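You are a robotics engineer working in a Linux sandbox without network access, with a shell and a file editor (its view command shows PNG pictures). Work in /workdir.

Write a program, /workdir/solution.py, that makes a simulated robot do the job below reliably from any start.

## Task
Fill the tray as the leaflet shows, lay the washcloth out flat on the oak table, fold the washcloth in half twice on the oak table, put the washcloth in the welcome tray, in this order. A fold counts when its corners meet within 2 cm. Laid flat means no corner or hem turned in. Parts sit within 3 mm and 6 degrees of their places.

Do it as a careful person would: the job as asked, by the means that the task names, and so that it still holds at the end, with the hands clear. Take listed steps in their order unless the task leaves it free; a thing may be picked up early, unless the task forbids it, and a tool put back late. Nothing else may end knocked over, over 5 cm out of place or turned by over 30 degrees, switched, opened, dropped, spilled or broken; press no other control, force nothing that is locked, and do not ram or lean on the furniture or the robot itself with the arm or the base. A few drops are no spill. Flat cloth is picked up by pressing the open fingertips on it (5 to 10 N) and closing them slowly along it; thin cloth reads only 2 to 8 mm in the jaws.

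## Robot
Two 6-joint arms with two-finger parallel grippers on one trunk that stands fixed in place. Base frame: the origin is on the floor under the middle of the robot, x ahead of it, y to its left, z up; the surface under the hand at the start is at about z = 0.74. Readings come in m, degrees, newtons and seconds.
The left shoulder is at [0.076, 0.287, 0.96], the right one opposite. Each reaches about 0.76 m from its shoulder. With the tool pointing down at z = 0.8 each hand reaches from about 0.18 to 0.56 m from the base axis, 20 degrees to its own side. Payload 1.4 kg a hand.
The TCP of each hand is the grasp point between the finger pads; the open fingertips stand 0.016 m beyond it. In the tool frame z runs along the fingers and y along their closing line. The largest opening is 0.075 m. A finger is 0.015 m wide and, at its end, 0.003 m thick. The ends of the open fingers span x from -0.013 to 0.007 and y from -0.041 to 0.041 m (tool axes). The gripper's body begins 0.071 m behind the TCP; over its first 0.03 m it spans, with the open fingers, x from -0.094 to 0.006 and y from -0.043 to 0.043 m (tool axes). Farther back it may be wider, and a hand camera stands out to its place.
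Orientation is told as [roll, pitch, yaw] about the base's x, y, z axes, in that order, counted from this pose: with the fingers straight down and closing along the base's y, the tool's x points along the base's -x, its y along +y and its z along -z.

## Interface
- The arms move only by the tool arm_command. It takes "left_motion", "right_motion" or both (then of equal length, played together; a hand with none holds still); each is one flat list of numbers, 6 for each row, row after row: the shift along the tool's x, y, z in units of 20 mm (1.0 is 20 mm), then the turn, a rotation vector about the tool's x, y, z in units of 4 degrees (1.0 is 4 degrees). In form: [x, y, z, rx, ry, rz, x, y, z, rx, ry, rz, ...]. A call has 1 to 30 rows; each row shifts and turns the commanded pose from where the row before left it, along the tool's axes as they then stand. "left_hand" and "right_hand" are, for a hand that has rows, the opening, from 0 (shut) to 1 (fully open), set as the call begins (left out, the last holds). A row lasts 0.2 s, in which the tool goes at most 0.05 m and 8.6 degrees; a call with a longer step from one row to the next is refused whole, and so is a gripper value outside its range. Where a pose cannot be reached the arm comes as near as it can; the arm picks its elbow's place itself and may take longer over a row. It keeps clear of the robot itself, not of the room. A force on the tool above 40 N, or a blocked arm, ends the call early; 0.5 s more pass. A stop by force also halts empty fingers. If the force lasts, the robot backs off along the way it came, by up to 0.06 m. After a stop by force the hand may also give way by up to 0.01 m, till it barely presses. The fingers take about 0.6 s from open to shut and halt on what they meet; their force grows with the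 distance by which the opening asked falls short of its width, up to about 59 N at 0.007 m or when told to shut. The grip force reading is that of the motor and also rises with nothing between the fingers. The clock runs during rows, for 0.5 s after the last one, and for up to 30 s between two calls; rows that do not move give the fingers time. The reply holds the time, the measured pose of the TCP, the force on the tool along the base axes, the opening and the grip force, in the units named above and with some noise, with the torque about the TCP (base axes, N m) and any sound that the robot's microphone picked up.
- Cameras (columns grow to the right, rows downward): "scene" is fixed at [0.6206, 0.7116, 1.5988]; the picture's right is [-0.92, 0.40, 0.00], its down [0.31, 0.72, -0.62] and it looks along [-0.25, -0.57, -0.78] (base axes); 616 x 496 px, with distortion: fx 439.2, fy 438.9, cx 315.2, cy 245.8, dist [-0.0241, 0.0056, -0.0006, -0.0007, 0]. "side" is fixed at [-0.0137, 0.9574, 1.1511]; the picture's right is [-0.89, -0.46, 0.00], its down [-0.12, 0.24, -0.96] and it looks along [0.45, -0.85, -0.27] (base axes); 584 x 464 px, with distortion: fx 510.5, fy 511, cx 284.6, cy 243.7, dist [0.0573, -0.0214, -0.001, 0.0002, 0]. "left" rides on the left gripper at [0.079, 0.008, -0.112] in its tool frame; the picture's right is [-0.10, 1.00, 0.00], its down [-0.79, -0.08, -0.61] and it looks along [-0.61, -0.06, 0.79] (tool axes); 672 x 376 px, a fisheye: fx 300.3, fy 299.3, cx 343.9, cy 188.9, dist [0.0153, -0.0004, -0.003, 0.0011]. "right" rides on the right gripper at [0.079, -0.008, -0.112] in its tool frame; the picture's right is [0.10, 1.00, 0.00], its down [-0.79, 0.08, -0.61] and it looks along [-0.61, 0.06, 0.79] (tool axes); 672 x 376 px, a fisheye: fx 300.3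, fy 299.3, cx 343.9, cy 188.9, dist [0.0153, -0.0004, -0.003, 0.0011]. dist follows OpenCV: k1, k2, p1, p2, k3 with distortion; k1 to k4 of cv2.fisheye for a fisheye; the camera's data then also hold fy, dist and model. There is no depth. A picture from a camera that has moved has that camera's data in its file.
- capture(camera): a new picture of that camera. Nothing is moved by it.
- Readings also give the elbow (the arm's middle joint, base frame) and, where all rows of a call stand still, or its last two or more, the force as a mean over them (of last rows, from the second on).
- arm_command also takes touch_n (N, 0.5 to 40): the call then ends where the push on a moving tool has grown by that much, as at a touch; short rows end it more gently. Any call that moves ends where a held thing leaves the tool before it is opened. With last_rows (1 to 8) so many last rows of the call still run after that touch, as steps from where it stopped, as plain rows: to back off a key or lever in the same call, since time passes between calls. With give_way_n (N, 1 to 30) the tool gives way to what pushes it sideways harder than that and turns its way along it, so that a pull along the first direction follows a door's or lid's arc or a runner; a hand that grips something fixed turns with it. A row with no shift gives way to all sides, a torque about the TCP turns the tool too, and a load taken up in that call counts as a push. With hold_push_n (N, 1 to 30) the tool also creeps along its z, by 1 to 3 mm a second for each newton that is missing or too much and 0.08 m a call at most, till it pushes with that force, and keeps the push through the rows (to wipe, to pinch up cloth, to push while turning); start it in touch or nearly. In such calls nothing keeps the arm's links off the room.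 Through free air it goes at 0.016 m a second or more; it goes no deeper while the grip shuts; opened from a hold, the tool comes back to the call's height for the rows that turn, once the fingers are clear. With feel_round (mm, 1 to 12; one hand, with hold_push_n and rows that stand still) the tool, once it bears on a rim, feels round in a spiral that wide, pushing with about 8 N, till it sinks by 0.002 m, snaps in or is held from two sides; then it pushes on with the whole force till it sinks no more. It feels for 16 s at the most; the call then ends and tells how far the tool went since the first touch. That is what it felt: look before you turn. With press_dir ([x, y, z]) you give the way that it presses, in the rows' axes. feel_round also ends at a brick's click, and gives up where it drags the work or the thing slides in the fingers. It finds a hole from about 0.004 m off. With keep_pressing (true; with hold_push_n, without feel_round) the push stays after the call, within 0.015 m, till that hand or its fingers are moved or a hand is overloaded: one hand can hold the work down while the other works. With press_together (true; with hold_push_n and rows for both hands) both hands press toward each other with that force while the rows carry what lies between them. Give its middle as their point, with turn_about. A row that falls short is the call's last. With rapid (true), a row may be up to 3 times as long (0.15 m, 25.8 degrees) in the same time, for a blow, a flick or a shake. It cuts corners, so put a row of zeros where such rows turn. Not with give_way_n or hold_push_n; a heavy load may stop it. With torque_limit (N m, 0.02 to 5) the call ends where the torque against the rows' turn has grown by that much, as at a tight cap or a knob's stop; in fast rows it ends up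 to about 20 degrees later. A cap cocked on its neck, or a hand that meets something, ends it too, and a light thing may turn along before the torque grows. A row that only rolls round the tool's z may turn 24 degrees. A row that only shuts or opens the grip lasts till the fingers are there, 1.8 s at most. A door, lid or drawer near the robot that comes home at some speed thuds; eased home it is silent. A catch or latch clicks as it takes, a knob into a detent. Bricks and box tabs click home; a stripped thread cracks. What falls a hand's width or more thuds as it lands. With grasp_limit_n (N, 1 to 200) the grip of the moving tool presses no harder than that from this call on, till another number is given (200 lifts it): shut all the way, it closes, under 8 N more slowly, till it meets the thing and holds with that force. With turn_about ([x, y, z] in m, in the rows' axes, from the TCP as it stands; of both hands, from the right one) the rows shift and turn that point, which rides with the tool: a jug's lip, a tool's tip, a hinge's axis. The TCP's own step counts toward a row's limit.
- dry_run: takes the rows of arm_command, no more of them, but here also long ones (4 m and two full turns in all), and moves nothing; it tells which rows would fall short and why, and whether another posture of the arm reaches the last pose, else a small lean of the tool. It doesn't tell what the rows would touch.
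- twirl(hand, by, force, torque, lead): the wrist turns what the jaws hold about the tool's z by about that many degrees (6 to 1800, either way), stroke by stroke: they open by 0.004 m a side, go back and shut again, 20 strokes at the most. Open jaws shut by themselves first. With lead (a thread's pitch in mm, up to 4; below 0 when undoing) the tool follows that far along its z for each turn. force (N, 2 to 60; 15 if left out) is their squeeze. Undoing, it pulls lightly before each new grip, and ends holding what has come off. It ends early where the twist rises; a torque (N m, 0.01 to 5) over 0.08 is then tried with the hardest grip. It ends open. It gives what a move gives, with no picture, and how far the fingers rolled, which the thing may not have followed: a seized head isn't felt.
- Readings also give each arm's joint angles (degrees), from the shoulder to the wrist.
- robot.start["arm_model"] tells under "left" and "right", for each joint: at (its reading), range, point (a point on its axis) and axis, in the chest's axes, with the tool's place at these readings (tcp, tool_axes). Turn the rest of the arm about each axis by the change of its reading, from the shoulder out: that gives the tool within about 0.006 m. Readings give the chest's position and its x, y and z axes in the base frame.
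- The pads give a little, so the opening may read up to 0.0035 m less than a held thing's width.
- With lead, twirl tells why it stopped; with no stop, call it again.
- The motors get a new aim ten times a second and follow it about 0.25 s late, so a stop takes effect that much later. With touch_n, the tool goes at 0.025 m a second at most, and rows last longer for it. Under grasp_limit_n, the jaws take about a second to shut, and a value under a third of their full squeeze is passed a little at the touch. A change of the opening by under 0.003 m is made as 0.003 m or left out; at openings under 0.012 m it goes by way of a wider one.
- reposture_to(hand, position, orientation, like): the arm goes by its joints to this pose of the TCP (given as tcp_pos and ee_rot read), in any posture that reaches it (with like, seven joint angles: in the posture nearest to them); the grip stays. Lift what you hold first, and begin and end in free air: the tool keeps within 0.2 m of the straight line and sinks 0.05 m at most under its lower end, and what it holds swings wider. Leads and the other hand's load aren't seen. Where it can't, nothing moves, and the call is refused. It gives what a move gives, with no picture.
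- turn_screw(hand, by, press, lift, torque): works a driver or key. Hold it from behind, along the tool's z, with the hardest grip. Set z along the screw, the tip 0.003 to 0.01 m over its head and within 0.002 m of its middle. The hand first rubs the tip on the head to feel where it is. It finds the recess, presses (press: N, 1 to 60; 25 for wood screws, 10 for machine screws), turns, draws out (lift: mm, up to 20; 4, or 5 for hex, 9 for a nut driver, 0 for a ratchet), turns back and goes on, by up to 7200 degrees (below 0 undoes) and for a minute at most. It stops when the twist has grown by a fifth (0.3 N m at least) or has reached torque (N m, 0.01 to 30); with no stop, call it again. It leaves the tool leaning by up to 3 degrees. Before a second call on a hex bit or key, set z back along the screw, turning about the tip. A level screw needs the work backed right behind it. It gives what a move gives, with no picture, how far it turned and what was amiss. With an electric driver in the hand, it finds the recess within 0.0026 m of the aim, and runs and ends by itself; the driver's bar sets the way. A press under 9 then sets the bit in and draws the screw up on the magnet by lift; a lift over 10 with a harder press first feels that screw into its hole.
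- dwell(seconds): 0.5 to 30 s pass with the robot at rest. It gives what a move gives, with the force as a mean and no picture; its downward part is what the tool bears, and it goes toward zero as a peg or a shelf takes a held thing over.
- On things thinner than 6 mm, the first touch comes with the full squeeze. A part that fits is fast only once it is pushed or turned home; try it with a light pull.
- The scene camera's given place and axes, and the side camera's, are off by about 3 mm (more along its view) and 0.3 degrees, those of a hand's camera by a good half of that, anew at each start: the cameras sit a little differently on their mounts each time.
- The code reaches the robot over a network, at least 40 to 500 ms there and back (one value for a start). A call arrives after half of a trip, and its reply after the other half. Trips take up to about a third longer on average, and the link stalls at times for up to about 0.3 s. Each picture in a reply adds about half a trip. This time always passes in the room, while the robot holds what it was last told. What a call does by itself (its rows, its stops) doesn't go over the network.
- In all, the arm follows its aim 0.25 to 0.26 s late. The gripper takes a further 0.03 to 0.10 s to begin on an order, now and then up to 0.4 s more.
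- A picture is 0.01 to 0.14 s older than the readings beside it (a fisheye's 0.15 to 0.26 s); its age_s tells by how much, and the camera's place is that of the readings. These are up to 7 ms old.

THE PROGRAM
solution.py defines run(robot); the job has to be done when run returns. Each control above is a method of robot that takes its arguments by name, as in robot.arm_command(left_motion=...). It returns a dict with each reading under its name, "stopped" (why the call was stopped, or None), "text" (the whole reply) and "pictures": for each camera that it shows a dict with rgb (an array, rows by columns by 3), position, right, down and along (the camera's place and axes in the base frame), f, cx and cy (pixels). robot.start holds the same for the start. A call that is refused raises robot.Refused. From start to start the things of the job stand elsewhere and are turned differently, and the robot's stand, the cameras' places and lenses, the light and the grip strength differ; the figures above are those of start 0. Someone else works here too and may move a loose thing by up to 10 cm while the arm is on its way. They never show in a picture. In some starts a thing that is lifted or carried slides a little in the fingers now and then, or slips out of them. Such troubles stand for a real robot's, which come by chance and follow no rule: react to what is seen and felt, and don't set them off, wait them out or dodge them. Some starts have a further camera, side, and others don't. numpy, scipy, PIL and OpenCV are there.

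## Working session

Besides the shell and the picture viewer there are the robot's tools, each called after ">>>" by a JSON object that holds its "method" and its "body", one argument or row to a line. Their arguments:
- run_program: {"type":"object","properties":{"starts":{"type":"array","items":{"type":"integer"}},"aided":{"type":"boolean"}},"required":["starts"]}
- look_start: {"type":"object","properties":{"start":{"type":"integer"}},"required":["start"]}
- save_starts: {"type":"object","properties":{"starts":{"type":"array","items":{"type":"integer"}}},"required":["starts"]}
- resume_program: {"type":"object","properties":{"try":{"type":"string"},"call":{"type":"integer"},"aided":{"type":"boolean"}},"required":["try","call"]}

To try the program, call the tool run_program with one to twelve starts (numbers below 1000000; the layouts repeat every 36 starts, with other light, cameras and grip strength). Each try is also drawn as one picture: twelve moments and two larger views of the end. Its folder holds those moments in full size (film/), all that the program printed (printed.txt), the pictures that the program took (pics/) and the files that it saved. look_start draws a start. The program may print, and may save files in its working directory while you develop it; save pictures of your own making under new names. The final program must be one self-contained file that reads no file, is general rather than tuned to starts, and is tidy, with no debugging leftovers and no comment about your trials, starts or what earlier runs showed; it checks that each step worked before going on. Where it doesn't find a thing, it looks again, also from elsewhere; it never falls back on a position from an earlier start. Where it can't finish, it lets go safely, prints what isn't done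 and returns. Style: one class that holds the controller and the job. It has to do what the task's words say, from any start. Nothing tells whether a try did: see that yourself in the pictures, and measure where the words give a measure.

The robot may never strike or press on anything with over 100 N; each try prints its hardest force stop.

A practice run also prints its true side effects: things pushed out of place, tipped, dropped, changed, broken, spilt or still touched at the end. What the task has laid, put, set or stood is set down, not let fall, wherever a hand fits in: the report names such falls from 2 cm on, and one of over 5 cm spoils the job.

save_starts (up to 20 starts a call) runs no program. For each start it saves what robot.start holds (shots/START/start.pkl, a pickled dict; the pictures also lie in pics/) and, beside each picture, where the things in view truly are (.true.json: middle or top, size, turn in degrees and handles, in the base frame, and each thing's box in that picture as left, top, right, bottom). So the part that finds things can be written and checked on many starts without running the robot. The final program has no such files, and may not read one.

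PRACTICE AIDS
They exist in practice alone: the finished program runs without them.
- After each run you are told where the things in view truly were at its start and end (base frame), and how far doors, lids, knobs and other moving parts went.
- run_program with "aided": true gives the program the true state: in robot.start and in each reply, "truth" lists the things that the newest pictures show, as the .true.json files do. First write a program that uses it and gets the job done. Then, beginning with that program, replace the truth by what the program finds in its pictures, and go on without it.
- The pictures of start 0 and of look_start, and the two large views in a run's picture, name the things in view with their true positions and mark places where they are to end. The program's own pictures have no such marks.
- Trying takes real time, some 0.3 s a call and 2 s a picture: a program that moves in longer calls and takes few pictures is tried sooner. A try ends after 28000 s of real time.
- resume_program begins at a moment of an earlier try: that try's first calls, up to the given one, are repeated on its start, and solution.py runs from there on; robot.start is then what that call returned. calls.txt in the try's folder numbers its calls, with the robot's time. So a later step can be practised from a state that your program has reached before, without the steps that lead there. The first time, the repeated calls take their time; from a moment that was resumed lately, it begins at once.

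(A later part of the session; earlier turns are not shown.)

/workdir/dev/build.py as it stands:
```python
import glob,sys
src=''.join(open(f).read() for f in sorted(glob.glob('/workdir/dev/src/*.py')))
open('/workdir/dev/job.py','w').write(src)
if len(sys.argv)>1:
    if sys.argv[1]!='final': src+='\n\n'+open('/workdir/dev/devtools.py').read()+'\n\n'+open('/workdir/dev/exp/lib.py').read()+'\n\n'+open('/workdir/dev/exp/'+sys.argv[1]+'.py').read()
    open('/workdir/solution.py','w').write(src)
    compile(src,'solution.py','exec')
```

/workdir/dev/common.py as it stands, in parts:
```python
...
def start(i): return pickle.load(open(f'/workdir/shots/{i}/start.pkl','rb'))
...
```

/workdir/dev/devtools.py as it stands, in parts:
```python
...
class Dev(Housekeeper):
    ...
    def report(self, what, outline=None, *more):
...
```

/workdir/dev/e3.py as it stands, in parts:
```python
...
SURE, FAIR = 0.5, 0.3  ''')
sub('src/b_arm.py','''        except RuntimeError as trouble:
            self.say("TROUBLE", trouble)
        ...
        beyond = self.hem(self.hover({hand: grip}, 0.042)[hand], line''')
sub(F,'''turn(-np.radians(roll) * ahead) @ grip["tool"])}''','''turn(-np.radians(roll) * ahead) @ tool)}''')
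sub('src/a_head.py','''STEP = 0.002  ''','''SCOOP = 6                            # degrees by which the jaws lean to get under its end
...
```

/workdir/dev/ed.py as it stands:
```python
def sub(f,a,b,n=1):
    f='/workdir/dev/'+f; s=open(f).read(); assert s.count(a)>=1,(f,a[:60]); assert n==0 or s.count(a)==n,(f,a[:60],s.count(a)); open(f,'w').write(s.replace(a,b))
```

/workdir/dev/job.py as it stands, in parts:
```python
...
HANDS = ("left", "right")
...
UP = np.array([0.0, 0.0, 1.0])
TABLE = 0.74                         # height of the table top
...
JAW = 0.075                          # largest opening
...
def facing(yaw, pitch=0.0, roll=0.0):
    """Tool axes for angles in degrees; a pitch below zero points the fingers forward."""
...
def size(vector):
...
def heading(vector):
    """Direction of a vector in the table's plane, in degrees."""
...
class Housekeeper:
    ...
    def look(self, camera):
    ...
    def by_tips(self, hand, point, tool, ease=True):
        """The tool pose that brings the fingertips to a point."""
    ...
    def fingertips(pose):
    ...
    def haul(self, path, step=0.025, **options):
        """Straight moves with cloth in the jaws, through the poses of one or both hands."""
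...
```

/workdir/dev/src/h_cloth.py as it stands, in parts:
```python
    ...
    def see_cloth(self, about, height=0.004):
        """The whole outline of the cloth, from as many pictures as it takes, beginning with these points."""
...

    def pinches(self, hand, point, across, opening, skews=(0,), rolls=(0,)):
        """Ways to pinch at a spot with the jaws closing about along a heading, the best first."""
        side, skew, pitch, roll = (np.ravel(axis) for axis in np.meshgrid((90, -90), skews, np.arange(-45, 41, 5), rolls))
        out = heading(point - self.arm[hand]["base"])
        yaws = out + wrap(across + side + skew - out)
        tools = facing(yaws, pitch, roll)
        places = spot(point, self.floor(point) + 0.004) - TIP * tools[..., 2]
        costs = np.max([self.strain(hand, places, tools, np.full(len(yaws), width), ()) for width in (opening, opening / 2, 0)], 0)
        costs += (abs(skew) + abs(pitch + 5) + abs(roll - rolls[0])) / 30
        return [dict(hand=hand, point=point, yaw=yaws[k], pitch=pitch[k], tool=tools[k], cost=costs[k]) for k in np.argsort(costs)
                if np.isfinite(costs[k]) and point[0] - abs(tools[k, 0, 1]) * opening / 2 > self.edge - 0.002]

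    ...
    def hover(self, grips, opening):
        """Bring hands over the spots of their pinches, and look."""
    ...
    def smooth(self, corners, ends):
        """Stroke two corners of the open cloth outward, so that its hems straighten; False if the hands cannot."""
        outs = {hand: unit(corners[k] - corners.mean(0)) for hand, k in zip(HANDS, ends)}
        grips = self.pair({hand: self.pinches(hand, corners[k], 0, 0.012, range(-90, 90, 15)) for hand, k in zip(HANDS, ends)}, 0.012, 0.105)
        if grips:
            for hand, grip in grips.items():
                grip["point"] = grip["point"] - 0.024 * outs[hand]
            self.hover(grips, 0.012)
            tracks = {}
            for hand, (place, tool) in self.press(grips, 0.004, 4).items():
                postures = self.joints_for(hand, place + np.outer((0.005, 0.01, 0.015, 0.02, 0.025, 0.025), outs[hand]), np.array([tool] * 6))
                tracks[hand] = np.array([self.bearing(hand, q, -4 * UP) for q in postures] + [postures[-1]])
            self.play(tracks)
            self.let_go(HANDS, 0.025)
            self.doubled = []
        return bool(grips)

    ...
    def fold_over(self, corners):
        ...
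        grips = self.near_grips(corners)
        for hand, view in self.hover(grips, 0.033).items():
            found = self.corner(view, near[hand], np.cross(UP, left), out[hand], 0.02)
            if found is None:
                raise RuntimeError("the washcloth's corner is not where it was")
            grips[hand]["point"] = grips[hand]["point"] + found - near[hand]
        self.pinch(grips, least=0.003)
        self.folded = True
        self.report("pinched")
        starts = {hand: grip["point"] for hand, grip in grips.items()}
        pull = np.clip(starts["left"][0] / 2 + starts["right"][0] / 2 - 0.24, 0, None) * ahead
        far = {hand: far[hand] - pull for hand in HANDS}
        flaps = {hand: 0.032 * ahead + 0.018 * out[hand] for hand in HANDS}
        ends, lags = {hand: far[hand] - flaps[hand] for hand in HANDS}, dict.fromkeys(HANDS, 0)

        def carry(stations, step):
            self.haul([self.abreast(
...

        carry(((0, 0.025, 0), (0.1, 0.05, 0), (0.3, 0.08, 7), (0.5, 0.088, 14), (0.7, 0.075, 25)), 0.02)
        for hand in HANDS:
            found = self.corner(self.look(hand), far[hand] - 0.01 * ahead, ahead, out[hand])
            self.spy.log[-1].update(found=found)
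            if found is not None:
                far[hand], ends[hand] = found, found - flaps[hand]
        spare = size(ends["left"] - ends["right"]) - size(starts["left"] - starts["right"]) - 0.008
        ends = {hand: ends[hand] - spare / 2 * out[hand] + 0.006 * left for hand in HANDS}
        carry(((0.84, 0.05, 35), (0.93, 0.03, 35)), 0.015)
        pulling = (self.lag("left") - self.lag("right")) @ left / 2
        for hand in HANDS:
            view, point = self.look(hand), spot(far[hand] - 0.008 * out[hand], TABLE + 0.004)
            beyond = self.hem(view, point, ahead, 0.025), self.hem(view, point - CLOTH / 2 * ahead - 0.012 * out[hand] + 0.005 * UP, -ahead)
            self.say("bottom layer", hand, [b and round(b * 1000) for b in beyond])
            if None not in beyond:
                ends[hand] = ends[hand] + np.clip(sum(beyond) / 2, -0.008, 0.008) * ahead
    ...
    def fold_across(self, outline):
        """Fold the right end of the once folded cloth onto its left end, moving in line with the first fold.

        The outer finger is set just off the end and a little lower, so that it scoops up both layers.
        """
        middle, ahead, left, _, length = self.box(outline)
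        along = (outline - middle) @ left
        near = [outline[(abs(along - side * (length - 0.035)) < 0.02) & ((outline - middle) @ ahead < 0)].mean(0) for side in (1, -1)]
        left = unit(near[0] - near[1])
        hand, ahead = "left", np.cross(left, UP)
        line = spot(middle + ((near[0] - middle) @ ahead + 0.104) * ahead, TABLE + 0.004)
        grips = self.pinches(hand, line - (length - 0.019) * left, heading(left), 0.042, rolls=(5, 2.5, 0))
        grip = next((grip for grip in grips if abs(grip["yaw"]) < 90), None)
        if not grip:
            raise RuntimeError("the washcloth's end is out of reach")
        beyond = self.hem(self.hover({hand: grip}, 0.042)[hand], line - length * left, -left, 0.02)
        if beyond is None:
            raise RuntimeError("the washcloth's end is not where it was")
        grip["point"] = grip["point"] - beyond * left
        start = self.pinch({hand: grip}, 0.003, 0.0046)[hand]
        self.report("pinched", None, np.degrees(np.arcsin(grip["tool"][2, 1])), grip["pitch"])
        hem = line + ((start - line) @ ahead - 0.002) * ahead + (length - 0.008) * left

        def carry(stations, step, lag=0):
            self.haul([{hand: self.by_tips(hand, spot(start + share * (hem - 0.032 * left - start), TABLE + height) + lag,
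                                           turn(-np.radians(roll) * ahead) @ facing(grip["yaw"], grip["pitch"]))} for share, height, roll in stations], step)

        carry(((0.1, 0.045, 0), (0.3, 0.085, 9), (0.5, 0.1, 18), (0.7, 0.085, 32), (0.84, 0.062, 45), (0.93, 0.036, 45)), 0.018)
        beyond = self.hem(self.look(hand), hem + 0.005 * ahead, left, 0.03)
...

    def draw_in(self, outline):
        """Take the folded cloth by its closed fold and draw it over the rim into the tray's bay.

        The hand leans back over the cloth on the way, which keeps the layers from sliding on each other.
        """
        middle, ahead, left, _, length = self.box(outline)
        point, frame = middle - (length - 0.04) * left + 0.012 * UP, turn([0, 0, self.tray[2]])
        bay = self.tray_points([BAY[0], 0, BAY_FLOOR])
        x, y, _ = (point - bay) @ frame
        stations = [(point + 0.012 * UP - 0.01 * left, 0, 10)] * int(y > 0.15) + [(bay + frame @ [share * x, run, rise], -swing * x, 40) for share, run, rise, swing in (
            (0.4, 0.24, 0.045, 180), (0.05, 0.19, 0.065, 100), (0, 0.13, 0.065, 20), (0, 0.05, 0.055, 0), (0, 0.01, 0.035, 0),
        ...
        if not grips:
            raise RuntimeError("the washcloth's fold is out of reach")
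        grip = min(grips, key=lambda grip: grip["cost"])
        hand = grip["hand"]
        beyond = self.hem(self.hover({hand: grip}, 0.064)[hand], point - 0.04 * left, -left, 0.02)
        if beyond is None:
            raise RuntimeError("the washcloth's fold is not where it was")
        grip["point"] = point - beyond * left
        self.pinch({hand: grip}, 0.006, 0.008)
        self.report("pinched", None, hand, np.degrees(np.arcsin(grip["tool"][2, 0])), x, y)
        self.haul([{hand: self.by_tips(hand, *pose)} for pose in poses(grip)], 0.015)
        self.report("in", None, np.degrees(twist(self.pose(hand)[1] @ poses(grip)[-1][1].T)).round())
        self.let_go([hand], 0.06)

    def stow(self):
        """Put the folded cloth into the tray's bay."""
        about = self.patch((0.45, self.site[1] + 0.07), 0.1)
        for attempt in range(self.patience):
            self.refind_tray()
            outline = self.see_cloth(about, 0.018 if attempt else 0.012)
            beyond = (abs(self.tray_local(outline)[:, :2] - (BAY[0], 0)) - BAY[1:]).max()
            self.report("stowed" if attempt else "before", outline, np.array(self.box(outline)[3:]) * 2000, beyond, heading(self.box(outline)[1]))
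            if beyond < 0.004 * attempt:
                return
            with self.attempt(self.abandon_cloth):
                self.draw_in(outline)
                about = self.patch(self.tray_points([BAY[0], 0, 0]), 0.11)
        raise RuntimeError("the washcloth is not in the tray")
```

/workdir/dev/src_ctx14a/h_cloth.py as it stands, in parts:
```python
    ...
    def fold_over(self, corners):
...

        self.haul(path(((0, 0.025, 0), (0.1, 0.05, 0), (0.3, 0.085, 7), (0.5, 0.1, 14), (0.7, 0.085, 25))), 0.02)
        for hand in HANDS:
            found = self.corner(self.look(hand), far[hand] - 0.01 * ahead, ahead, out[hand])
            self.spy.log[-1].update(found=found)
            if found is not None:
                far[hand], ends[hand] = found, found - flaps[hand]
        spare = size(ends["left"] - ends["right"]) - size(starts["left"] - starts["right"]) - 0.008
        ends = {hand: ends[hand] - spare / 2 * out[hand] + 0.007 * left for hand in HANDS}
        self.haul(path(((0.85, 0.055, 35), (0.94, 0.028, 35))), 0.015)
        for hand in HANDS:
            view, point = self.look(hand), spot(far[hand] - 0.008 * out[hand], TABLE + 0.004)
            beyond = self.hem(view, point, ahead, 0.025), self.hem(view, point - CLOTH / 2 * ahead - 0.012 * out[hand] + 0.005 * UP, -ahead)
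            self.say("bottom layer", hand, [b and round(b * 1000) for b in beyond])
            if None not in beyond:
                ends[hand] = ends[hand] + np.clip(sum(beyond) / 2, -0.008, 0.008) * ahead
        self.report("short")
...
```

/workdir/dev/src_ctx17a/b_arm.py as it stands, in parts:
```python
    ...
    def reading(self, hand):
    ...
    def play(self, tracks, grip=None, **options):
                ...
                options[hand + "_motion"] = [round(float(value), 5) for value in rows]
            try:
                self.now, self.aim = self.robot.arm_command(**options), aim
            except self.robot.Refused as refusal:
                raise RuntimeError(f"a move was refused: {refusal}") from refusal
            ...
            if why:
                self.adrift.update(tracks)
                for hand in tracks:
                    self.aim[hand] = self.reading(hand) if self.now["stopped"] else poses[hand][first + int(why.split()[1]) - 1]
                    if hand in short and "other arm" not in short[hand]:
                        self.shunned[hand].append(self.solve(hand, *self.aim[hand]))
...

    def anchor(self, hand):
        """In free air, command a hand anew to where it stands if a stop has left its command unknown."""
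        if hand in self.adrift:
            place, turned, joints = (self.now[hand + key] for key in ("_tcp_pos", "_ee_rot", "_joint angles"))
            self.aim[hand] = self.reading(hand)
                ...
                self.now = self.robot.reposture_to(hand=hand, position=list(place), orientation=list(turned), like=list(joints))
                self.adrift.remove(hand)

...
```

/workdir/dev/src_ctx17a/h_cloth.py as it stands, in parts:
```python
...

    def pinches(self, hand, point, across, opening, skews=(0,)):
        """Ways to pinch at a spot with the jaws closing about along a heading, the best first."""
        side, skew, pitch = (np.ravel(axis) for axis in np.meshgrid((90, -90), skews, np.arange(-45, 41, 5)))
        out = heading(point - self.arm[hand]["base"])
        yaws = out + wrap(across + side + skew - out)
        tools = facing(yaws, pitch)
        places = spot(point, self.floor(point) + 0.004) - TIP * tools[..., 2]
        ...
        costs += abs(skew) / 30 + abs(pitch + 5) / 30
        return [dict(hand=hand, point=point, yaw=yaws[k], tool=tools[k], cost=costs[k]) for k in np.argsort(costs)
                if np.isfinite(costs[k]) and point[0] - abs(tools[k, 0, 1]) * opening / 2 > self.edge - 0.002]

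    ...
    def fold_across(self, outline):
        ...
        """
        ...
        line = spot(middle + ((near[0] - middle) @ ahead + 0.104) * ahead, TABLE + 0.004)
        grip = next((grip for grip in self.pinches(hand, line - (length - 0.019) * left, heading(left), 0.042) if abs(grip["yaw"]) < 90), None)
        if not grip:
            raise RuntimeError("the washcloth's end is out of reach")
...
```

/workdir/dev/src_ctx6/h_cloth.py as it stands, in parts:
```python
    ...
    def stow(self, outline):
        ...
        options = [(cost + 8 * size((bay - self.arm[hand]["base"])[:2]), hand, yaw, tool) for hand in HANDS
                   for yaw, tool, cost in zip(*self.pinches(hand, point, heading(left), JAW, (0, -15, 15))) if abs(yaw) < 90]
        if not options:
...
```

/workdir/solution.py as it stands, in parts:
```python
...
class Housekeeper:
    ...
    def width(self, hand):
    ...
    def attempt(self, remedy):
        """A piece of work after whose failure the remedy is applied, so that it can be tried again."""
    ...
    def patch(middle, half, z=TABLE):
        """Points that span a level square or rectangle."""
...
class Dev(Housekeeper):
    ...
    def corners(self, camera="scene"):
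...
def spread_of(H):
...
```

```bash
cd /workdir/dev; python3 - <<'E'
from ed import sub
sub('src/b_arm.py','''            if why:
                self.adrift.update(tracks)
                for hand in tracks:
''','''            if why:
                for hand in HANDS if self.now["stopped"] else tracks:
                    self.adrift.add(hand)
''')
sub('src/b_arm.py','''        """In free air, command a hand anew to where it stands if a stop has left its command unknown."""
        if hand in self.adrift:
''','''        """In free air, command a hand anew to where it stands if its command is in doubt, as after a stop of either arm."""
        if hand in self.adrift or size(self.aim[hand][0] - self.reading(hand)[0]) > 0.007:
''')
sub('src/b_arm.py','self.adrift.remove(hand)','self.adrift.discard(hand)')
E
cat go.sh; cat exp/scoop.py; grep -n "adrift\|\"stopped\"" src/*.py
```

```text
#!/bin/bash
# go.sh EXP RUN CALL "python assignments"
cd /workdir/dev; python3 build.py $1; printf '\nRESUME = ("%s", %s)\n%s\n' "$2" "$3" "$4" >> /workdir/solution.py
def experiment(H):
    global SCOOP
    SCOOP = ROLL
    H.tag = "fold2"
    outline = H.see_cloth(H.patch((0.45, H.site[1]), (0.1, 0.17)), 0.008)
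    H.report("fold1", outline, np.array(H.box(outline)[3:]) * 2000)
    pinch = H.pinch
    def spy(grips, *a):
        try:
            return pinch(grips, *a)
        finally:
            print("roll", ROLL, "w %.1f" % (H.width("left") * 1000), "tilt", np.degrees(np.arcsin(H.pose("left")[1][2, 1])).round(1), end=" ")
    H.pinch = spy; H.dump = lambda: None
    H.fold_across(outline)
    print("spread", spread_of(H))
src/a_head.py:163:        self.adrift = set()
src/b_arm.py:186:            why = self.now["stopped"] or min(short.values(), default=None)
src/b_arm.py:188:                for hand in HANDS if self.now["stopped"] else tracks:
src/b_arm.py:189:                    self.adrift.add(hand)
src/b_arm.py:190:                    self.aim[hand] = self.reading(hand) if self.now["stopped"] else poses[hand][first + int(why.split()[1]) - 1]
src/b_arm.py:198:        if hand in self.adrift or size(self.aim[hand][0] - self.reading(hand)[0]) > 0.007:
src/b_arm.py:203:                self.adrift.discard(hand)
```

```bash
cd /workdir/dev; cat > patch.py <<'E'
import sys
s=open('/workdir/solution.py').read()
for a,b in zip(sys.argv[1::2],sys.argv[2::2]):
    assert a in s,a
    s=s.replace(a,b)
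open('/workdir/solution.py','w').write(s)
E
cat > exp/stowtest.py <<'E'
def experiment(H):
    H.tag = "stow"; H.dump = lambda: None
    outline = H.see_cloth(H.patch((0.45, H.site[1] + 0.07), 0.1), 0.012)
    C = H.corners(); o = np.argsort(-C[:, 2])
    def shear():
        C = H.corners(); return ((C[o, 1] - C[o[-1], 1]) * 1000).round().astype(int)
    print(shear(), end=" ")
    pinch = H.pinch
    def spy(grips, *a):
        try:
            return pinch(grips, *a)
        finally:
            print("w", [round(H.width(h) * 1000, 1) for h in grips], shear(), end=" ")
    H.pinch = spy
    with H.attempt(H.abandon_cloth):
        H.draw_in(outline)
    print(shear(), spread_of(H)[-1], "z", (H.corners()[o, 2] * 1000 - 740).round())
E
./go.sh stowtest 065_start34 440 ""; grep -n "0.064\|0.04) \* left\|0.04 \* left" src/h_cloth.py; grep -n "^44[0-9]" ../runs/065_start34/calls.txt | cut -c1-80
```

```text
567:        point, frame = middle - (length - 0.04) * left + 0.012 * UP, turn([0, 0, self.tray[2]])
578:        grips = [grip for hand in HANDS for grip in self.pinches(hand, point, heading(left), 0.064, (0, -15, 15)) if abs(grip["yaw"]) < 90]
586:        beyond = self.hem(self.hover({hand: grip}, 0.064)[hand], point - 0.04 * left, -left, 0.02)
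440:440 839.6 s capture
441:441 840.0 s capture
442:442 845.7 s arm_command
443:443 850.1 s arm_command
444:444 850.4 s capture
445:445 855.2 s arm_command
446:446 860.6 s arm_command
447:447 860.9 s capture
448:448 861.4 s capture
449:449 867.9 s arm_command
```

>>> {"method": "resume_program", "body": {
  "try": "065_start34",
  "call": 440,
  "aided": true
}}

```text
start 34: the program ran to its end; ended at 878 s after 22 calls; force stops 0; side effects: none; picture: runs/069_start34/film.png
truly, at the start (base frame, m): monoi flask middle [0.479, -0.466, 0.779], turned -12.0 degrees; lotion flask middle [0.283, -0.438, 0.779], turned -149.0 degrees; bath salts flask middle [0.342, -0.415, 0.779], turned -97.0 degrees; guest soap middle [0.606, -0.442, 0.752], turned 31.0 degrees; bud vase middle [0.646, -0.318, 0.764], turned -63.0 degrees; tiare flower middle [0.647, -0.25, 0.751], turned -142.0 degrees; washcloth middle [0.349, 0.058, 0.761], its own corners [[0.364, 0.147, 0.743], [0.37, 0.046, 0.743], [0.421, -0.054, 0.743], [0.283, 0.127, 0.753]], 26% lying open; oak table top [0.575, 0.275, 0.74], turned -90.0 degrees; welcome tray top [0.383, -0.275, 0.746], turned -90.0 degrees; welcome tray middle [0.43, -0.275, 0.751], turned -90.0 degrees; flower block middle [0.625, -0.045, 0.754], turned -90.0 degrees
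truly, at the end (base frame, m): monoi flask middle [0.552, -0.204, 0.785], turned 20.0 degrees; lotion flask middle [0.552, -0.251, 0.785], turned -105.0 degrees; bath salts flask middle [0.552, -0.299, 0.785], turned -78.0 degrees; guest soap middle [0.506, -0.275, 0.764], turned 90.0 degrees; bud vase middle [0.551, -0.345, 0.77], turned -69.0 degrees; tiare flower middle [0.551, -0.344, 0.791], turned 124.0 degrees; washcloth middle [0.392, -0.261, 0.759], its own corners [[0.452, -0.203, 0.776], [0.459, -0.189, 0.767], [0.463, -0.189, 0.758], [0.461, -0.186, 0.749]], 25% lying open; oak table top [0.575, 0.275, 0.74], turned -90.0 degrees; welcome tray top [0.383, -0.274, 0.746], turned -90.0 degrees; welcome tray middle [0.43, -0.274, 0.751], turned -90.0 degrees; orange t-shirt middle [0.462, 0.499, 0.766], its own corners (two of the hem, then the upper outer ends) [[0.48, 0.491, 0.741], [0.446, 0.549, 0.741], [0.424, 0.586, 0.745], [0.529, 0.426, 0.741]], the middle of its top edge [0.462, 0.614, 0.741], 24% lying open; flower block middle [0.625, -0.045, 0.754], turned -90.0 degrees; leaflet middle [0.796, -0.243, 0.873], turned -92.0 degrees
[-7  8  7  0] w [12.6] [-10   5   7   0] [-17  -3  -3   0] 19 z [36. 27. 18.  9.]
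```

```bash
cd /workdir/dev; ./go.sh stowtest 065_start34 440 ""; python3 patch.py "0.064" "0.074" "length - 0.04) * left" "length - 0.044) * left" "point - 0.04 * left" "point - 0.044 * left"
```

```text
(no output)
```

>>> {"method": "resume_program", "body": {
  "try": "065_start34",
  "call": 440,
  "aided": true
}}

```text
start 34: the program ran to its end; ended at 878 s after 22 calls; force stops 0; side effects: none; picture: runs/070_start34/film.png
truly, at the start (base frame, m): monoi flask middle [0.479, -0.466, 0.779], turned -12.0 degrees; lotion flask middle [0.283, -0.438, 0.779], turned -149.0 degrees; bath salts flask middle [0.342, -0.415, 0.779], turned -97.0 degrees; guest soap middle [0.606, -0.442, 0.752], turned 31.0 degrees; bud vase middle [0.646, -0.318, 0.764], turned -63.0 degrees; tiare flower middle [0.647, -0.25, 0.751], turned -142.0 degrees; washcloth middle [0.349, 0.058, 0.761], its own corners [[0.364, 0.147, 0.743], [0.37, 0.046, 0.743], [0.421, -0.054, 0.743], [0.283, 0.127, 0.753]], 26% lying open; oak table top [0.575, 0.275, 0.74], turned -90.0 degrees; welcome tray top [0.383, -0.275, 0.746], turned -90.0 degrees; welcome tray middle [0.43, -0.275, 0.751], turned -90.0 degrees; flower block middle [0.625, -0.045, 0.754], turned -90.0 degrees
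truly, at the end (base frame, m): monoi flask middle [0.552, -0.204, 0.785], turned 20.0 degrees; lotion flask middle [0.552, -0.251, 0.785], turned -105.0 degrees; bath salts flask middle [0.552, -0.299, 0.785], turned -78.0 degrees; guest soap middle [0.506, -0.275, 0.764], turned 90.0 degrees; bud vase middle [0.551, -0.345, 0.77], turned -69.0 degrees; tiare flower middle [0.551, -0.344, 0.791], turned 124.0 degrees; washcloth middle [0.395, -0.27, 0.76], its own corners [[0.455, -0.212, 0.776], [0.463, -0.197, 0.767], [0.464, -0.197, 0.758], [0.461, -0.192, 0.749]], 25% lying open; oak table top [0.575, 0.275, 0.74], turned -90.0 degrees; welcome tray top [0.383, -0.274, 0.746], turned -90.0 degrees; welcome tray middle [0.43, -0.274, 0.751], turned -90.0 degrees; orange t-shirt middle [0.462, 0.499, 0.766], its own corners (two of the hem, then the upper outer ends) [[0.48, 0.491, 0.741], [0.446, 0.549, 0.741], [0.424, 0.586, 0.745], [0.529, 0.426, 0.741]], the middle of its top edge [0.462, 0.614, 0.741], 24% lying open; flower block middle [0.625, -0.045, 0.754], turned -90.0 degrees; leaflet middle [0.796, -0.243, 0.873], turned -92.0 degrees
[-7  8  7  0] w [13.9] [-8  7  7  0] [-20  -5  -5   0] 21 z [36. 27. 18.  9.]
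```

```bash
cd /workdir/dev; cat >> exp/stowtest.py <<'E'


def traced(H, hand, poses):
    C = H.corners(); o = np.argsort(-C[:, 2])
    for pose in poses:
        H.haul([{hand: H.by_tips(hand, *pose)}], 0.015)
        C = H.corners(); H.look("side") if "side" in H.spy.start["pictures"] else 0
        print("\n", ((H.fingertips(H.pose(hand)) - [0, 0, TABLE]) * 1000).round(), "roll %.0f" % np.degrees(np.arcsin(H.pose(hand)[1][2, 1])), "w %.1f" % (H.width(hand) * 1000), ((C[o, 1] - C[o[-1], 1]) * 1000).round(), ((C[o[-1]] - [0, 0, TABLE]) * 1000).round(), end="")
E
./go.sh stowtest 065_start34 440 ""; python3 patch.py "0.064" "0.074" "length - 0.04) * left" "length - 0.044) * left" "point - 0.04 * left" "point - 0.044 * left" "self.haul([{hand: self.by_tips(hand, *pose)} for pose in poses(grip)], 0.015)" "traced(self, hand, poses(grip))"
```

```text
(no output)
```

>>> {"method": "resume_program", "body": {
  "try": "065_start34",
  "call": 440,
  "aided": true
}}

```text
start 34: the program ran to its end; ended at 890 s after 43 calls; force stops 0; side effects: none; picture: runs/071_start34/film.png
truly, at the start (base frame, m): monoi flask middle [0.479, -0.466, 0.779], turned -12.0 degrees; lotion flask middle [0.283, -0.438, 0.779], turned -149.0 degrees; bath salts flask middle [0.342, -0.415, 0.779], turned -97.0 degrees; guest soap middle [0.606, -0.442, 0.752], turned 31.0 degrees; bud vase middle [0.646, -0.318, 0.764], turned -63.0 degrees; tiare flower middle [0.647, -0.25, 0.751], turned -142.0 degrees; washcloth middle [0.349, 0.058, 0.761], its own corners [[0.364, 0.147, 0.743], [0.37, 0.046, 0.743], [0.421, -0.054, 0.743], [0.283, 0.127, 0.753]], 26% lying open; oak table top [0.575, 0.275, 0.74], turned -90.0 degrees; welcome tray top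 [0.383, -0.275, 0.746], turned -90.0 degrees; welcome tray middle [0.43, -0.275, 0.751], turned -90.0 degrees; flower block middle [0.625, -0.045, 0.754], turned -90.0 degrees
truly, at the end (base frame, m): monoi flask middle [0.552, -0.204, 0.785], turned 20.0 degrees; lotion flask middle [0.552, -0.251, 0.785], turned -105.0 degrees; bath salts flask middle [0.552, -0.299, 0.785], turned -78.0 degrees; guest soap middle [0.506, -0.275, 0.764], turned 90.0 degrees; bud vase middle [0.551, -0.345, 0.77], turned -69.0 degrees; tiare flower middle [0.551, -0.344, 0.791], turned 124.0 degrees; washcloth middle [0.389, -0.275, 0.76], its own corners [[0.448, -0.211, 0.777], [0.452, -0.198, 0.766], [0.452, -0.199, 0.757], [0.45, -0.201, 0.749]], 25% lying open; oak table top [0.575, 0.275, 0.74], turned -90.0 degrees; welcome tray top [0.383, -0.274, 0.746], turned -90.0 degrees; welcome tray middle [0.43, -0.274, 0.751], turned -90.0 degrees; orange t-shirt middle [0.462, 0.499, 0.766], its own corners (two of the hem, then the upper outer ends) [[0.48, 0.491, 0.741], [0.446, 0.549, 0.741], [0.424, 0.586, 0.745], [0.529, 0.426, 0.741]], the middle of its top edge [0.462, 0.614, 0.741], 24% lying open; flower block middle [0.625, -0.045, 0.754], turned -90.0 degrees; leaflet middle [0.796, -0.243, 0.873], turned -92.0 degrees
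[-7  8  7  0] w [15.0] [-8  7  7  0] 
 [445.  70.  26.] roll -4 w 15.0 [-6.  7.  7.  0.] [509. 143.   3.]
 [408. -21.  48.] roll -24 w 14.6 [1. 8. 6. 0.] [488.  16.   3.]
 [389. -68.  65.] roll -33 w 14.6 [ 7. 12.  7.  0.] [465. -47.   3.]
 [ 387. -128.   65.] roll -38 w 14.6 [ 5. 11.  7.  0.] [ 459. -100.    3.]
 [ 388. -207.   57.] roll -38 w 14.6 [-8.  5.  4.  0.] [ 453. -147.   17.]
 [ 389. -248.   38.] roll -38 w 14.6 [-8.  4.  3.  0.] [ 453. -182.    9.]
 [ 392. -276.   24.] roll -38 w 14.6 [-11.   3.   2.   0.] [ 447. -195.    9.][-10   3   2   0] 14 z [37. 26. 17.  9.]
```

```bash
cd /workdir/dev; python3 - <<'E'
from ed import sub
sub('exp/stowtest.py','''    H.pinch = spy
''','''    H.pinch = spy
    let_go = H.let_go
    def spy2(hands, *a):
        print("w", [round(H.width(h) * 1000, 1) for h in hands], shear(), end=" ")
        return let_go(hands, *a)
    H.let_go = spy2
''')
E
./go.sh stowtest 065_start34 440 ""; python3 patch.py "0.064" "0.074" "length - 0.04) * left" "length - 0.038) * left" "point - 0.04 * left" "point - 0.038 * left"; python3 - <<'E'
import glob,pickle
for run in sorted(glob.glob('../runs/06[05]_start*')):
    try: log=pickle.load(open(run+'/log.pkl','rb'))['log']
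    except Exception: continue
    ks=[k for k,e in enumerate(log) if e.get('report')=='in']
    if ks:
        k=ks[0]; h='left' if 'left_motion' in log[k-1]['args'] else 'right'
        print(run[8:],[round(log[j]['reply'][h+'_gripper_width']*1000,1) for j in (k-3,k-1)],end='; ')
E
```

```text
060_start17 [14.3, 13.7]; Traceback (most recent call last):
  File "<stdin>", line 8, in <module>
KeyError: 'left_gripper_width'
```

>>> {"method": "resume_program", "body": {
  "try": "065_start34",
  "call": 440,
  "aided": true
}}

```text
start 34: the program ran to its end; ended at 878 s after 23 calls; force stops 0; side effects: none; picture: runs/072_start34/film.png
truly, at the start (base frame, m): monoi flask middle [0.479, -0.466, 0.779], turned -12.0 degrees; lotion flask middle [0.283, -0.438, 0.779], turned -149.0 degrees; bath salts flask middle [0.342, -0.415, 0.779], turned -97.0 degrees; guest soap middle [0.606, -0.442, 0.752], turned 31.0 degrees; bud vase middle [0.646, -0.318, 0.764], turned -63.0 degrees; tiare flower middle [0.647, -0.25, 0.751], turned -142.0 degrees; washcloth middle [0.349, 0.058, 0.761], its own corners [[0.364, 0.147, 0.743], [0.37, 0.046, 0.743], [0.421, -0.054, 0.743], [0.283, 0.127, 0.753]], 26% lying open; oak table top [0.575, 0.275, 0.74], turned -90.0 degrees; welcome tray top [0.383, -0.275, 0.746], turned -90.0 degrees; welcome tray middle [0.43, -0.275, 0.751], turned -90.0 degrees; flower block middle [0.625, -0.045, 0.754], turned -90.0 degrees
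truly, at the end (base frame, m): monoi flask middle [0.552, -0.204, 0.785], turned 20.0 degrees; lotion flask middle [0.552, -0.251, 0.785], turned -105.0 degrees; bath salts flask middle [0.552, -0.299, 0.785], turned -78.0 degrees; guest soap middle [0.506, -0.275, 0.764], turned 90.0 degrees; bud vase middle [0.551, -0.345, 0.77], turned -69.0 degrees; tiare flower middle [0.551, -0.344, 0.791], turned 124.0 degrees; washcloth middle [0.39, -0.272, 0.759], its own corners [[0.444, -0.207, 0.776], [0.453, -0.194, 0.767], [0.455, -0.193, 0.757], [0.455, -0.195, 0.749]], 25% lying open; oak table top [0.575, 0.275, 0.74], turned -90.0 degrees; welcome tray top [0.383, -0.274, 0.746], turned -90.0 degrees; welcome tray middle [0.43, -0.274, 0.751], turned -90.0 degrees; orange t-shirt middle [0.462, 0.499, 0.766], its own corners (two of the hem, then the upper outer ends) [[0.48, 0.491, 0.741], [0.446, 0.549, 0.741], [0.424, 0.586, 0.745], [0.529, 0.426, 0.741]], the middle of its top edge [0.462, 0.614, 0.741], 24% lying open; flower block middle [0.625, -0.045, 0.754], turned -90.0 degrees; leaflet middle [0.796, -0.243, 0.873], turned -92.0 degrees
[-7  8  7  0] w [13.9] [-11   7   7   0] w [12.9] [-12   2   3   0] [-12   1   2   0] 18 z [36. 27. 17.  9.]
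```

```bash
cd /workdir/dev; python3 - <<'E'
from ed import sub
f='src/h_cloth.py'
sub(f,'''    def draw_in(self, outline):
        """Take the folded cloth by its closed fold and draw it over the rim into the tray's bay.
''','''    def draw_in(self, outline, thickness):
        """Take the folded cloth by its closed fold, all layers at this thickness, and draw it over the rim into the tray's bay.
''')
sub(f,'middle - (length - 0.04) * left + 0.012 * UP','middle - (length - 0.043) * left + 0.012 * UP')
sub(f,'heading(left), 0.064, (0, -15, 15))','heading(left), JAW, (0, -15, 15))')
sub(f,'self.hover({hand: grip}, 0.064)[hand], point - 0.04 * left','self.hover({hand: grip}, JAW)[hand], point - 0.043 * left')
sub(f,'self.pinch({hand: grip}, 0.006, 0.008)','self.pinch({hand: grip}, 0.006, thickness)')
sub(f,'self.draw_in(outline)','self.draw_in(outline, 0.0125 - 0.0007 * attempt)')
sub(f,'(hem - 0.032 * left - start)','(hem - 0.029 * left - start)')
sub(f,'spare / 2 * out[hand] + 0.006 * left','spare / 2 * out[hand] + 0.007 * left')
# the lean of the second fold's pinch is hardly ever within reach
sub(f,'''        grips = self.pinches(hand, line - (length - 0.019) * left, heading(left), 0.042, rolls=(5, 2.5, 0))
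        grip = next((grip for grip in grips if abs(grip["yaw"]) < 90), None)
''','''        grip = next((grip for grip in self.pinches(hand, line - (length - 0.019) * left, heading(left), 0.042) if abs(grip["yaw"]) < 90), None)
''')
sub(f,', skews=(0,), rolls=(0,)):',', skews=(0,)):')
sub(f,'side, skew, pitch, roll = (np.ravel(axis) for axis in np.meshgrid((90, -90), skews, np.arange(-45, 41, 5), rolls))','side, skew, pitch = (np.ravel(axis) for axis in np.meshgrid((90, -90), skews, np.arange(-45, 41, 5)))')
sub(f,'tools = facing(yaws, pitch, roll)','tools = facing(yaws, pitch)')
sub(f,'(abs(skew) + abs(pitch + 5) + abs(roll - rolls[0])) / 30','(abs(skew) + abs(pitch + 5)) / 30')
sub(f,'yaw=yaws[k], pitch=pitch[k], tool','yaw=yaws[k], tool')
sub(f,'@ facing(grip["yaw"], grip["pitch"]))}','@ grip["tool"])}')
sub(f,'self.report("pinched", None, np.degrees(np.arcsin(grip["tool"][2, 1])), grip["pitch"])','self.report("pinched")')
sub(f,' and a little lower, so that',', so that')
sub('exp/stowtest.py','H.draw_in(outline)','H.draw_in(outline, 0.0125)')
E
python3 build.py; python3 stops.py 065 | cut -c1-260 | head -40; grep -h TROUBLE ../runs/065_*/notes.txt | cut -d']' -f2 | sort | uniq -c | sort -rn
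```

```text
start11 401 flatten stopped in row 3 (left hand): the force on the tool passed its limit at 40 N (the readings are from after the stop); the comm | apart 89 [0.36 0.13 0.76] [ 0.37 -0.06  0.76]
start18 1308 fold1 stopped in row 4 (left hand): the held thing left the tool; the commanded pose is now the measured one | apart 111 [0.27 0.19 0.77] [ 0.27 -0.07  0.77]
      6  TROUBLE the fingers have not caught enough of the washcloth
      3  TROUBLE the soap and its place are not to be made out
```

```bash
cd /workdir/dev; python3 - <<'E'
import pickle,numpy as np
log=pickle.load(open('../runs/065_start11/log.pkl','rb'))['log']
for e in log:
    if 396<=e['n']<=405 and 'pose' in e:
        r=e['reply']
        print(e['n'],{k:v for k,v in e['args'].items() if 'motion' not in k},*[(np.round(e['pose'][h][0]+.016*e['pose'][h][1][:,2]-[0,0,.74],3)*1000,np.round(r[h+'_ft_force']),round(r[h+'_gripper_width']*1000,1)) for h in ('left','right')])
E
grep -E "^\[(39[0-9]|40[0-9]) " ../runs/065_start11/notes.txt | cut -c1-220; grep -B6 -A3 "TROUBLE the soap" ../runs/065_*/notes.txt | cut -c14-170 | head -50
```

```text
396 {'left_hand': 0.8} (array([358., 154., 110.]), array([ 2., -1., -0.]), 60.1) (array([ 247., -502.,  262.]), array([ 1.,  0., -0.]), 75.0)
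397 {'right_hand': 0.8} (array([357., 154., 109.]), array([ 1., -1.,  0.]), 60.1) (array([359., -66., 118.]), array([2., 0., 0.]), 60.1)
400 {} (array([357., 123.,  18.]), array([-1.,  1.,  1.]), 60.1) (array([371., -62.,  18.]), array([ 0., -1.,  0.]), 60.1)
401 {} (array([355., 124.,   2.]), array([ 0.,  1., -0.]), 60.1) (array([372., -65.,   2.]), array([-1.,  0.,  1.]), 60.1)
402 {} (array([354., 126.,   0.]), array([ 0., -0., 11.]), 59.9) (array([371., -67.,  -1.]), array([1., 0., 5.]), 59.9)
403 {'grasp_limit_n': 200, 'left_hand': 0.0, 'right_hand': 0.0} (array([355., 128.,   0.]), array([-0.,  0.,  8.]), 4.3) (array([372., -65.,  -1.]), array([-2., -0.,  5.]), 4.5)
404 {} (array([354., 123.,  16.]), array([-2.,  1.,  1.]), 4.3) (array([371., -65.,  14.]), array([ 1.,  0., -1.]), 4.5)
405 {} (array([379., 158., 325.]), array([ 1.,  0., -1.]), 4.3) (array([377., -33., 329.]), array([-4., -2., -3.]), 4.5)
[395 t=676] seen 0.2512 open 0.26 area 0.2412 [[333, 117, 3], [339, 17, 2], [393, -81, 4], [246, 99, 16]]
[395 t=676] hems 3.3/4.8 3.6/4.0 4.1/3.7 4.7/5.5 6.9/4.1 7.0/6.0
[395 t=676] spread 1 [356. 148.  84.  45.] [385. -82. -21. -30.]
[399 t=685] tip again True [ 4.6695 -4.3289  2.    ]
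[399 t=685] tip again True [ 0.6657  0.4669 18.    ]
[401 t=689] press more {'left': 7.9, 'right': 6.7}
[404 t=694] pinched [4.3, 4.5]
tart11/notes.txt-[250 t=427] left 0.0003518
tart11/notes.txt-[260 t=445] inspect flower 0.8991 [0.4156 1.525  0.275 ] 1.885
tart11/notes.txt-[260 t=445] plan soap True right 4.429 pitch -25.04 yaw 89.78
tart11/notes.txt-[262 t=449]   track soap True [-0.3 -1.4  0. ] err [ 0.2 -2.3  0. ]
tart11/notes.txt-[264 t=451]   track soap True [ 0.9 -0.3  0. ] err [ 1.2 -2.6  0. ]
tart11/notes.txt-[271 t=460]   load 1 [ 0.1 -0.6 -0.1] [ 0.1  0.5 -0.1] w 30.9 
tart11/notes.txt:[274 t=464] TROUBLE the soap and its place are not to be made out
tart11/notes.txt-[275 t=468]    true [-1.  1. 23.  1.] -> [-3.  2. 78.  1.]
tart11/notes.txt-[277 t=470]   load 1 [ 0.2  0.2 -0.6] [ 0.1  0.1 -0.1] w 30.9 
tart11/notes.txt-[285 t=480]   track soap True [-1.3  0.5  0. ] err [ 1.3 -4.7  0. ]
tart11/notes.txt-[285 t=480] search soap
tart11/notes.txt-[290 t=494] plan soap True right 4.504 pitch -25.03 yaw 89.39
tart11/notes.txt-[293 t=508]   track soap True [-0.  -1.5  0. ] err [ 1.7 -4.5  1.9]
tart11/notes.txt-[295 t=509]   track soap True [ 0.2 -0.5  0. ] err [ 1.9 -4.9  1.9]
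tart11/notes.txt-[302 t=518]   load 1 [ 1.8 -0.6 -2. ] [ 0.5  3.  -0.7] w 30.8 
tart11/notes.txt:[305 t=522] TROUBLE the soap and its place are not to be made out
tart11/notes.txt-[306 t=526]    true [-1.  4. 22.  3.] -> [-2.  4. 77.  3.]
tart11/notes.txt-[308 t=528]   load 1 [-0.2  0.   0.1] [ 0.  -0.1  0. ] w 30.8 
tart11/notes.txt-[316 t=538]   track soap True [-2.1  0.9  0. ] err [ 0.3 -2.9  1.9]
tart11/notes.txt-[316 t=538] search soap
tart11/notes.txt-[320 t=547] plan soap True right 4.454 pitch -25.13 yaw 90.03
tart11/notes.txt-[322 t=554]   track soap True [-0.4 -0.8  0. ] err [ 0.4 -1.2 -0.6]
tart11/notes.txt-[324 t=556]   track soap True [0.6 0.7 0. ] err [ 0.9 -0.5 -0.6]
tart11/notes.txt-[333 t=568]   load 1 [ 1.3 -0.4 -1.9] [ 0.5  2.3 -0.6] w 30.9 
tart11/notes.txt:[336 t=572] TROUBLE the soap and its place are not to be made out
tart11/notes.txt-[337 t=576]    true [-1.  3. 23.  3.] -> [-2.  4. 76.  3.]
tart11/notes.txt-[339 t=578]   load 1 [-0.1 -0.  -0.1] [-0. -0. -0.] w 30.9 
tart11/notes.txt-[347 t=588]   track soap True [-1.5  2.5  0. ] err [ 0.4 -3.2 -0.6]
```

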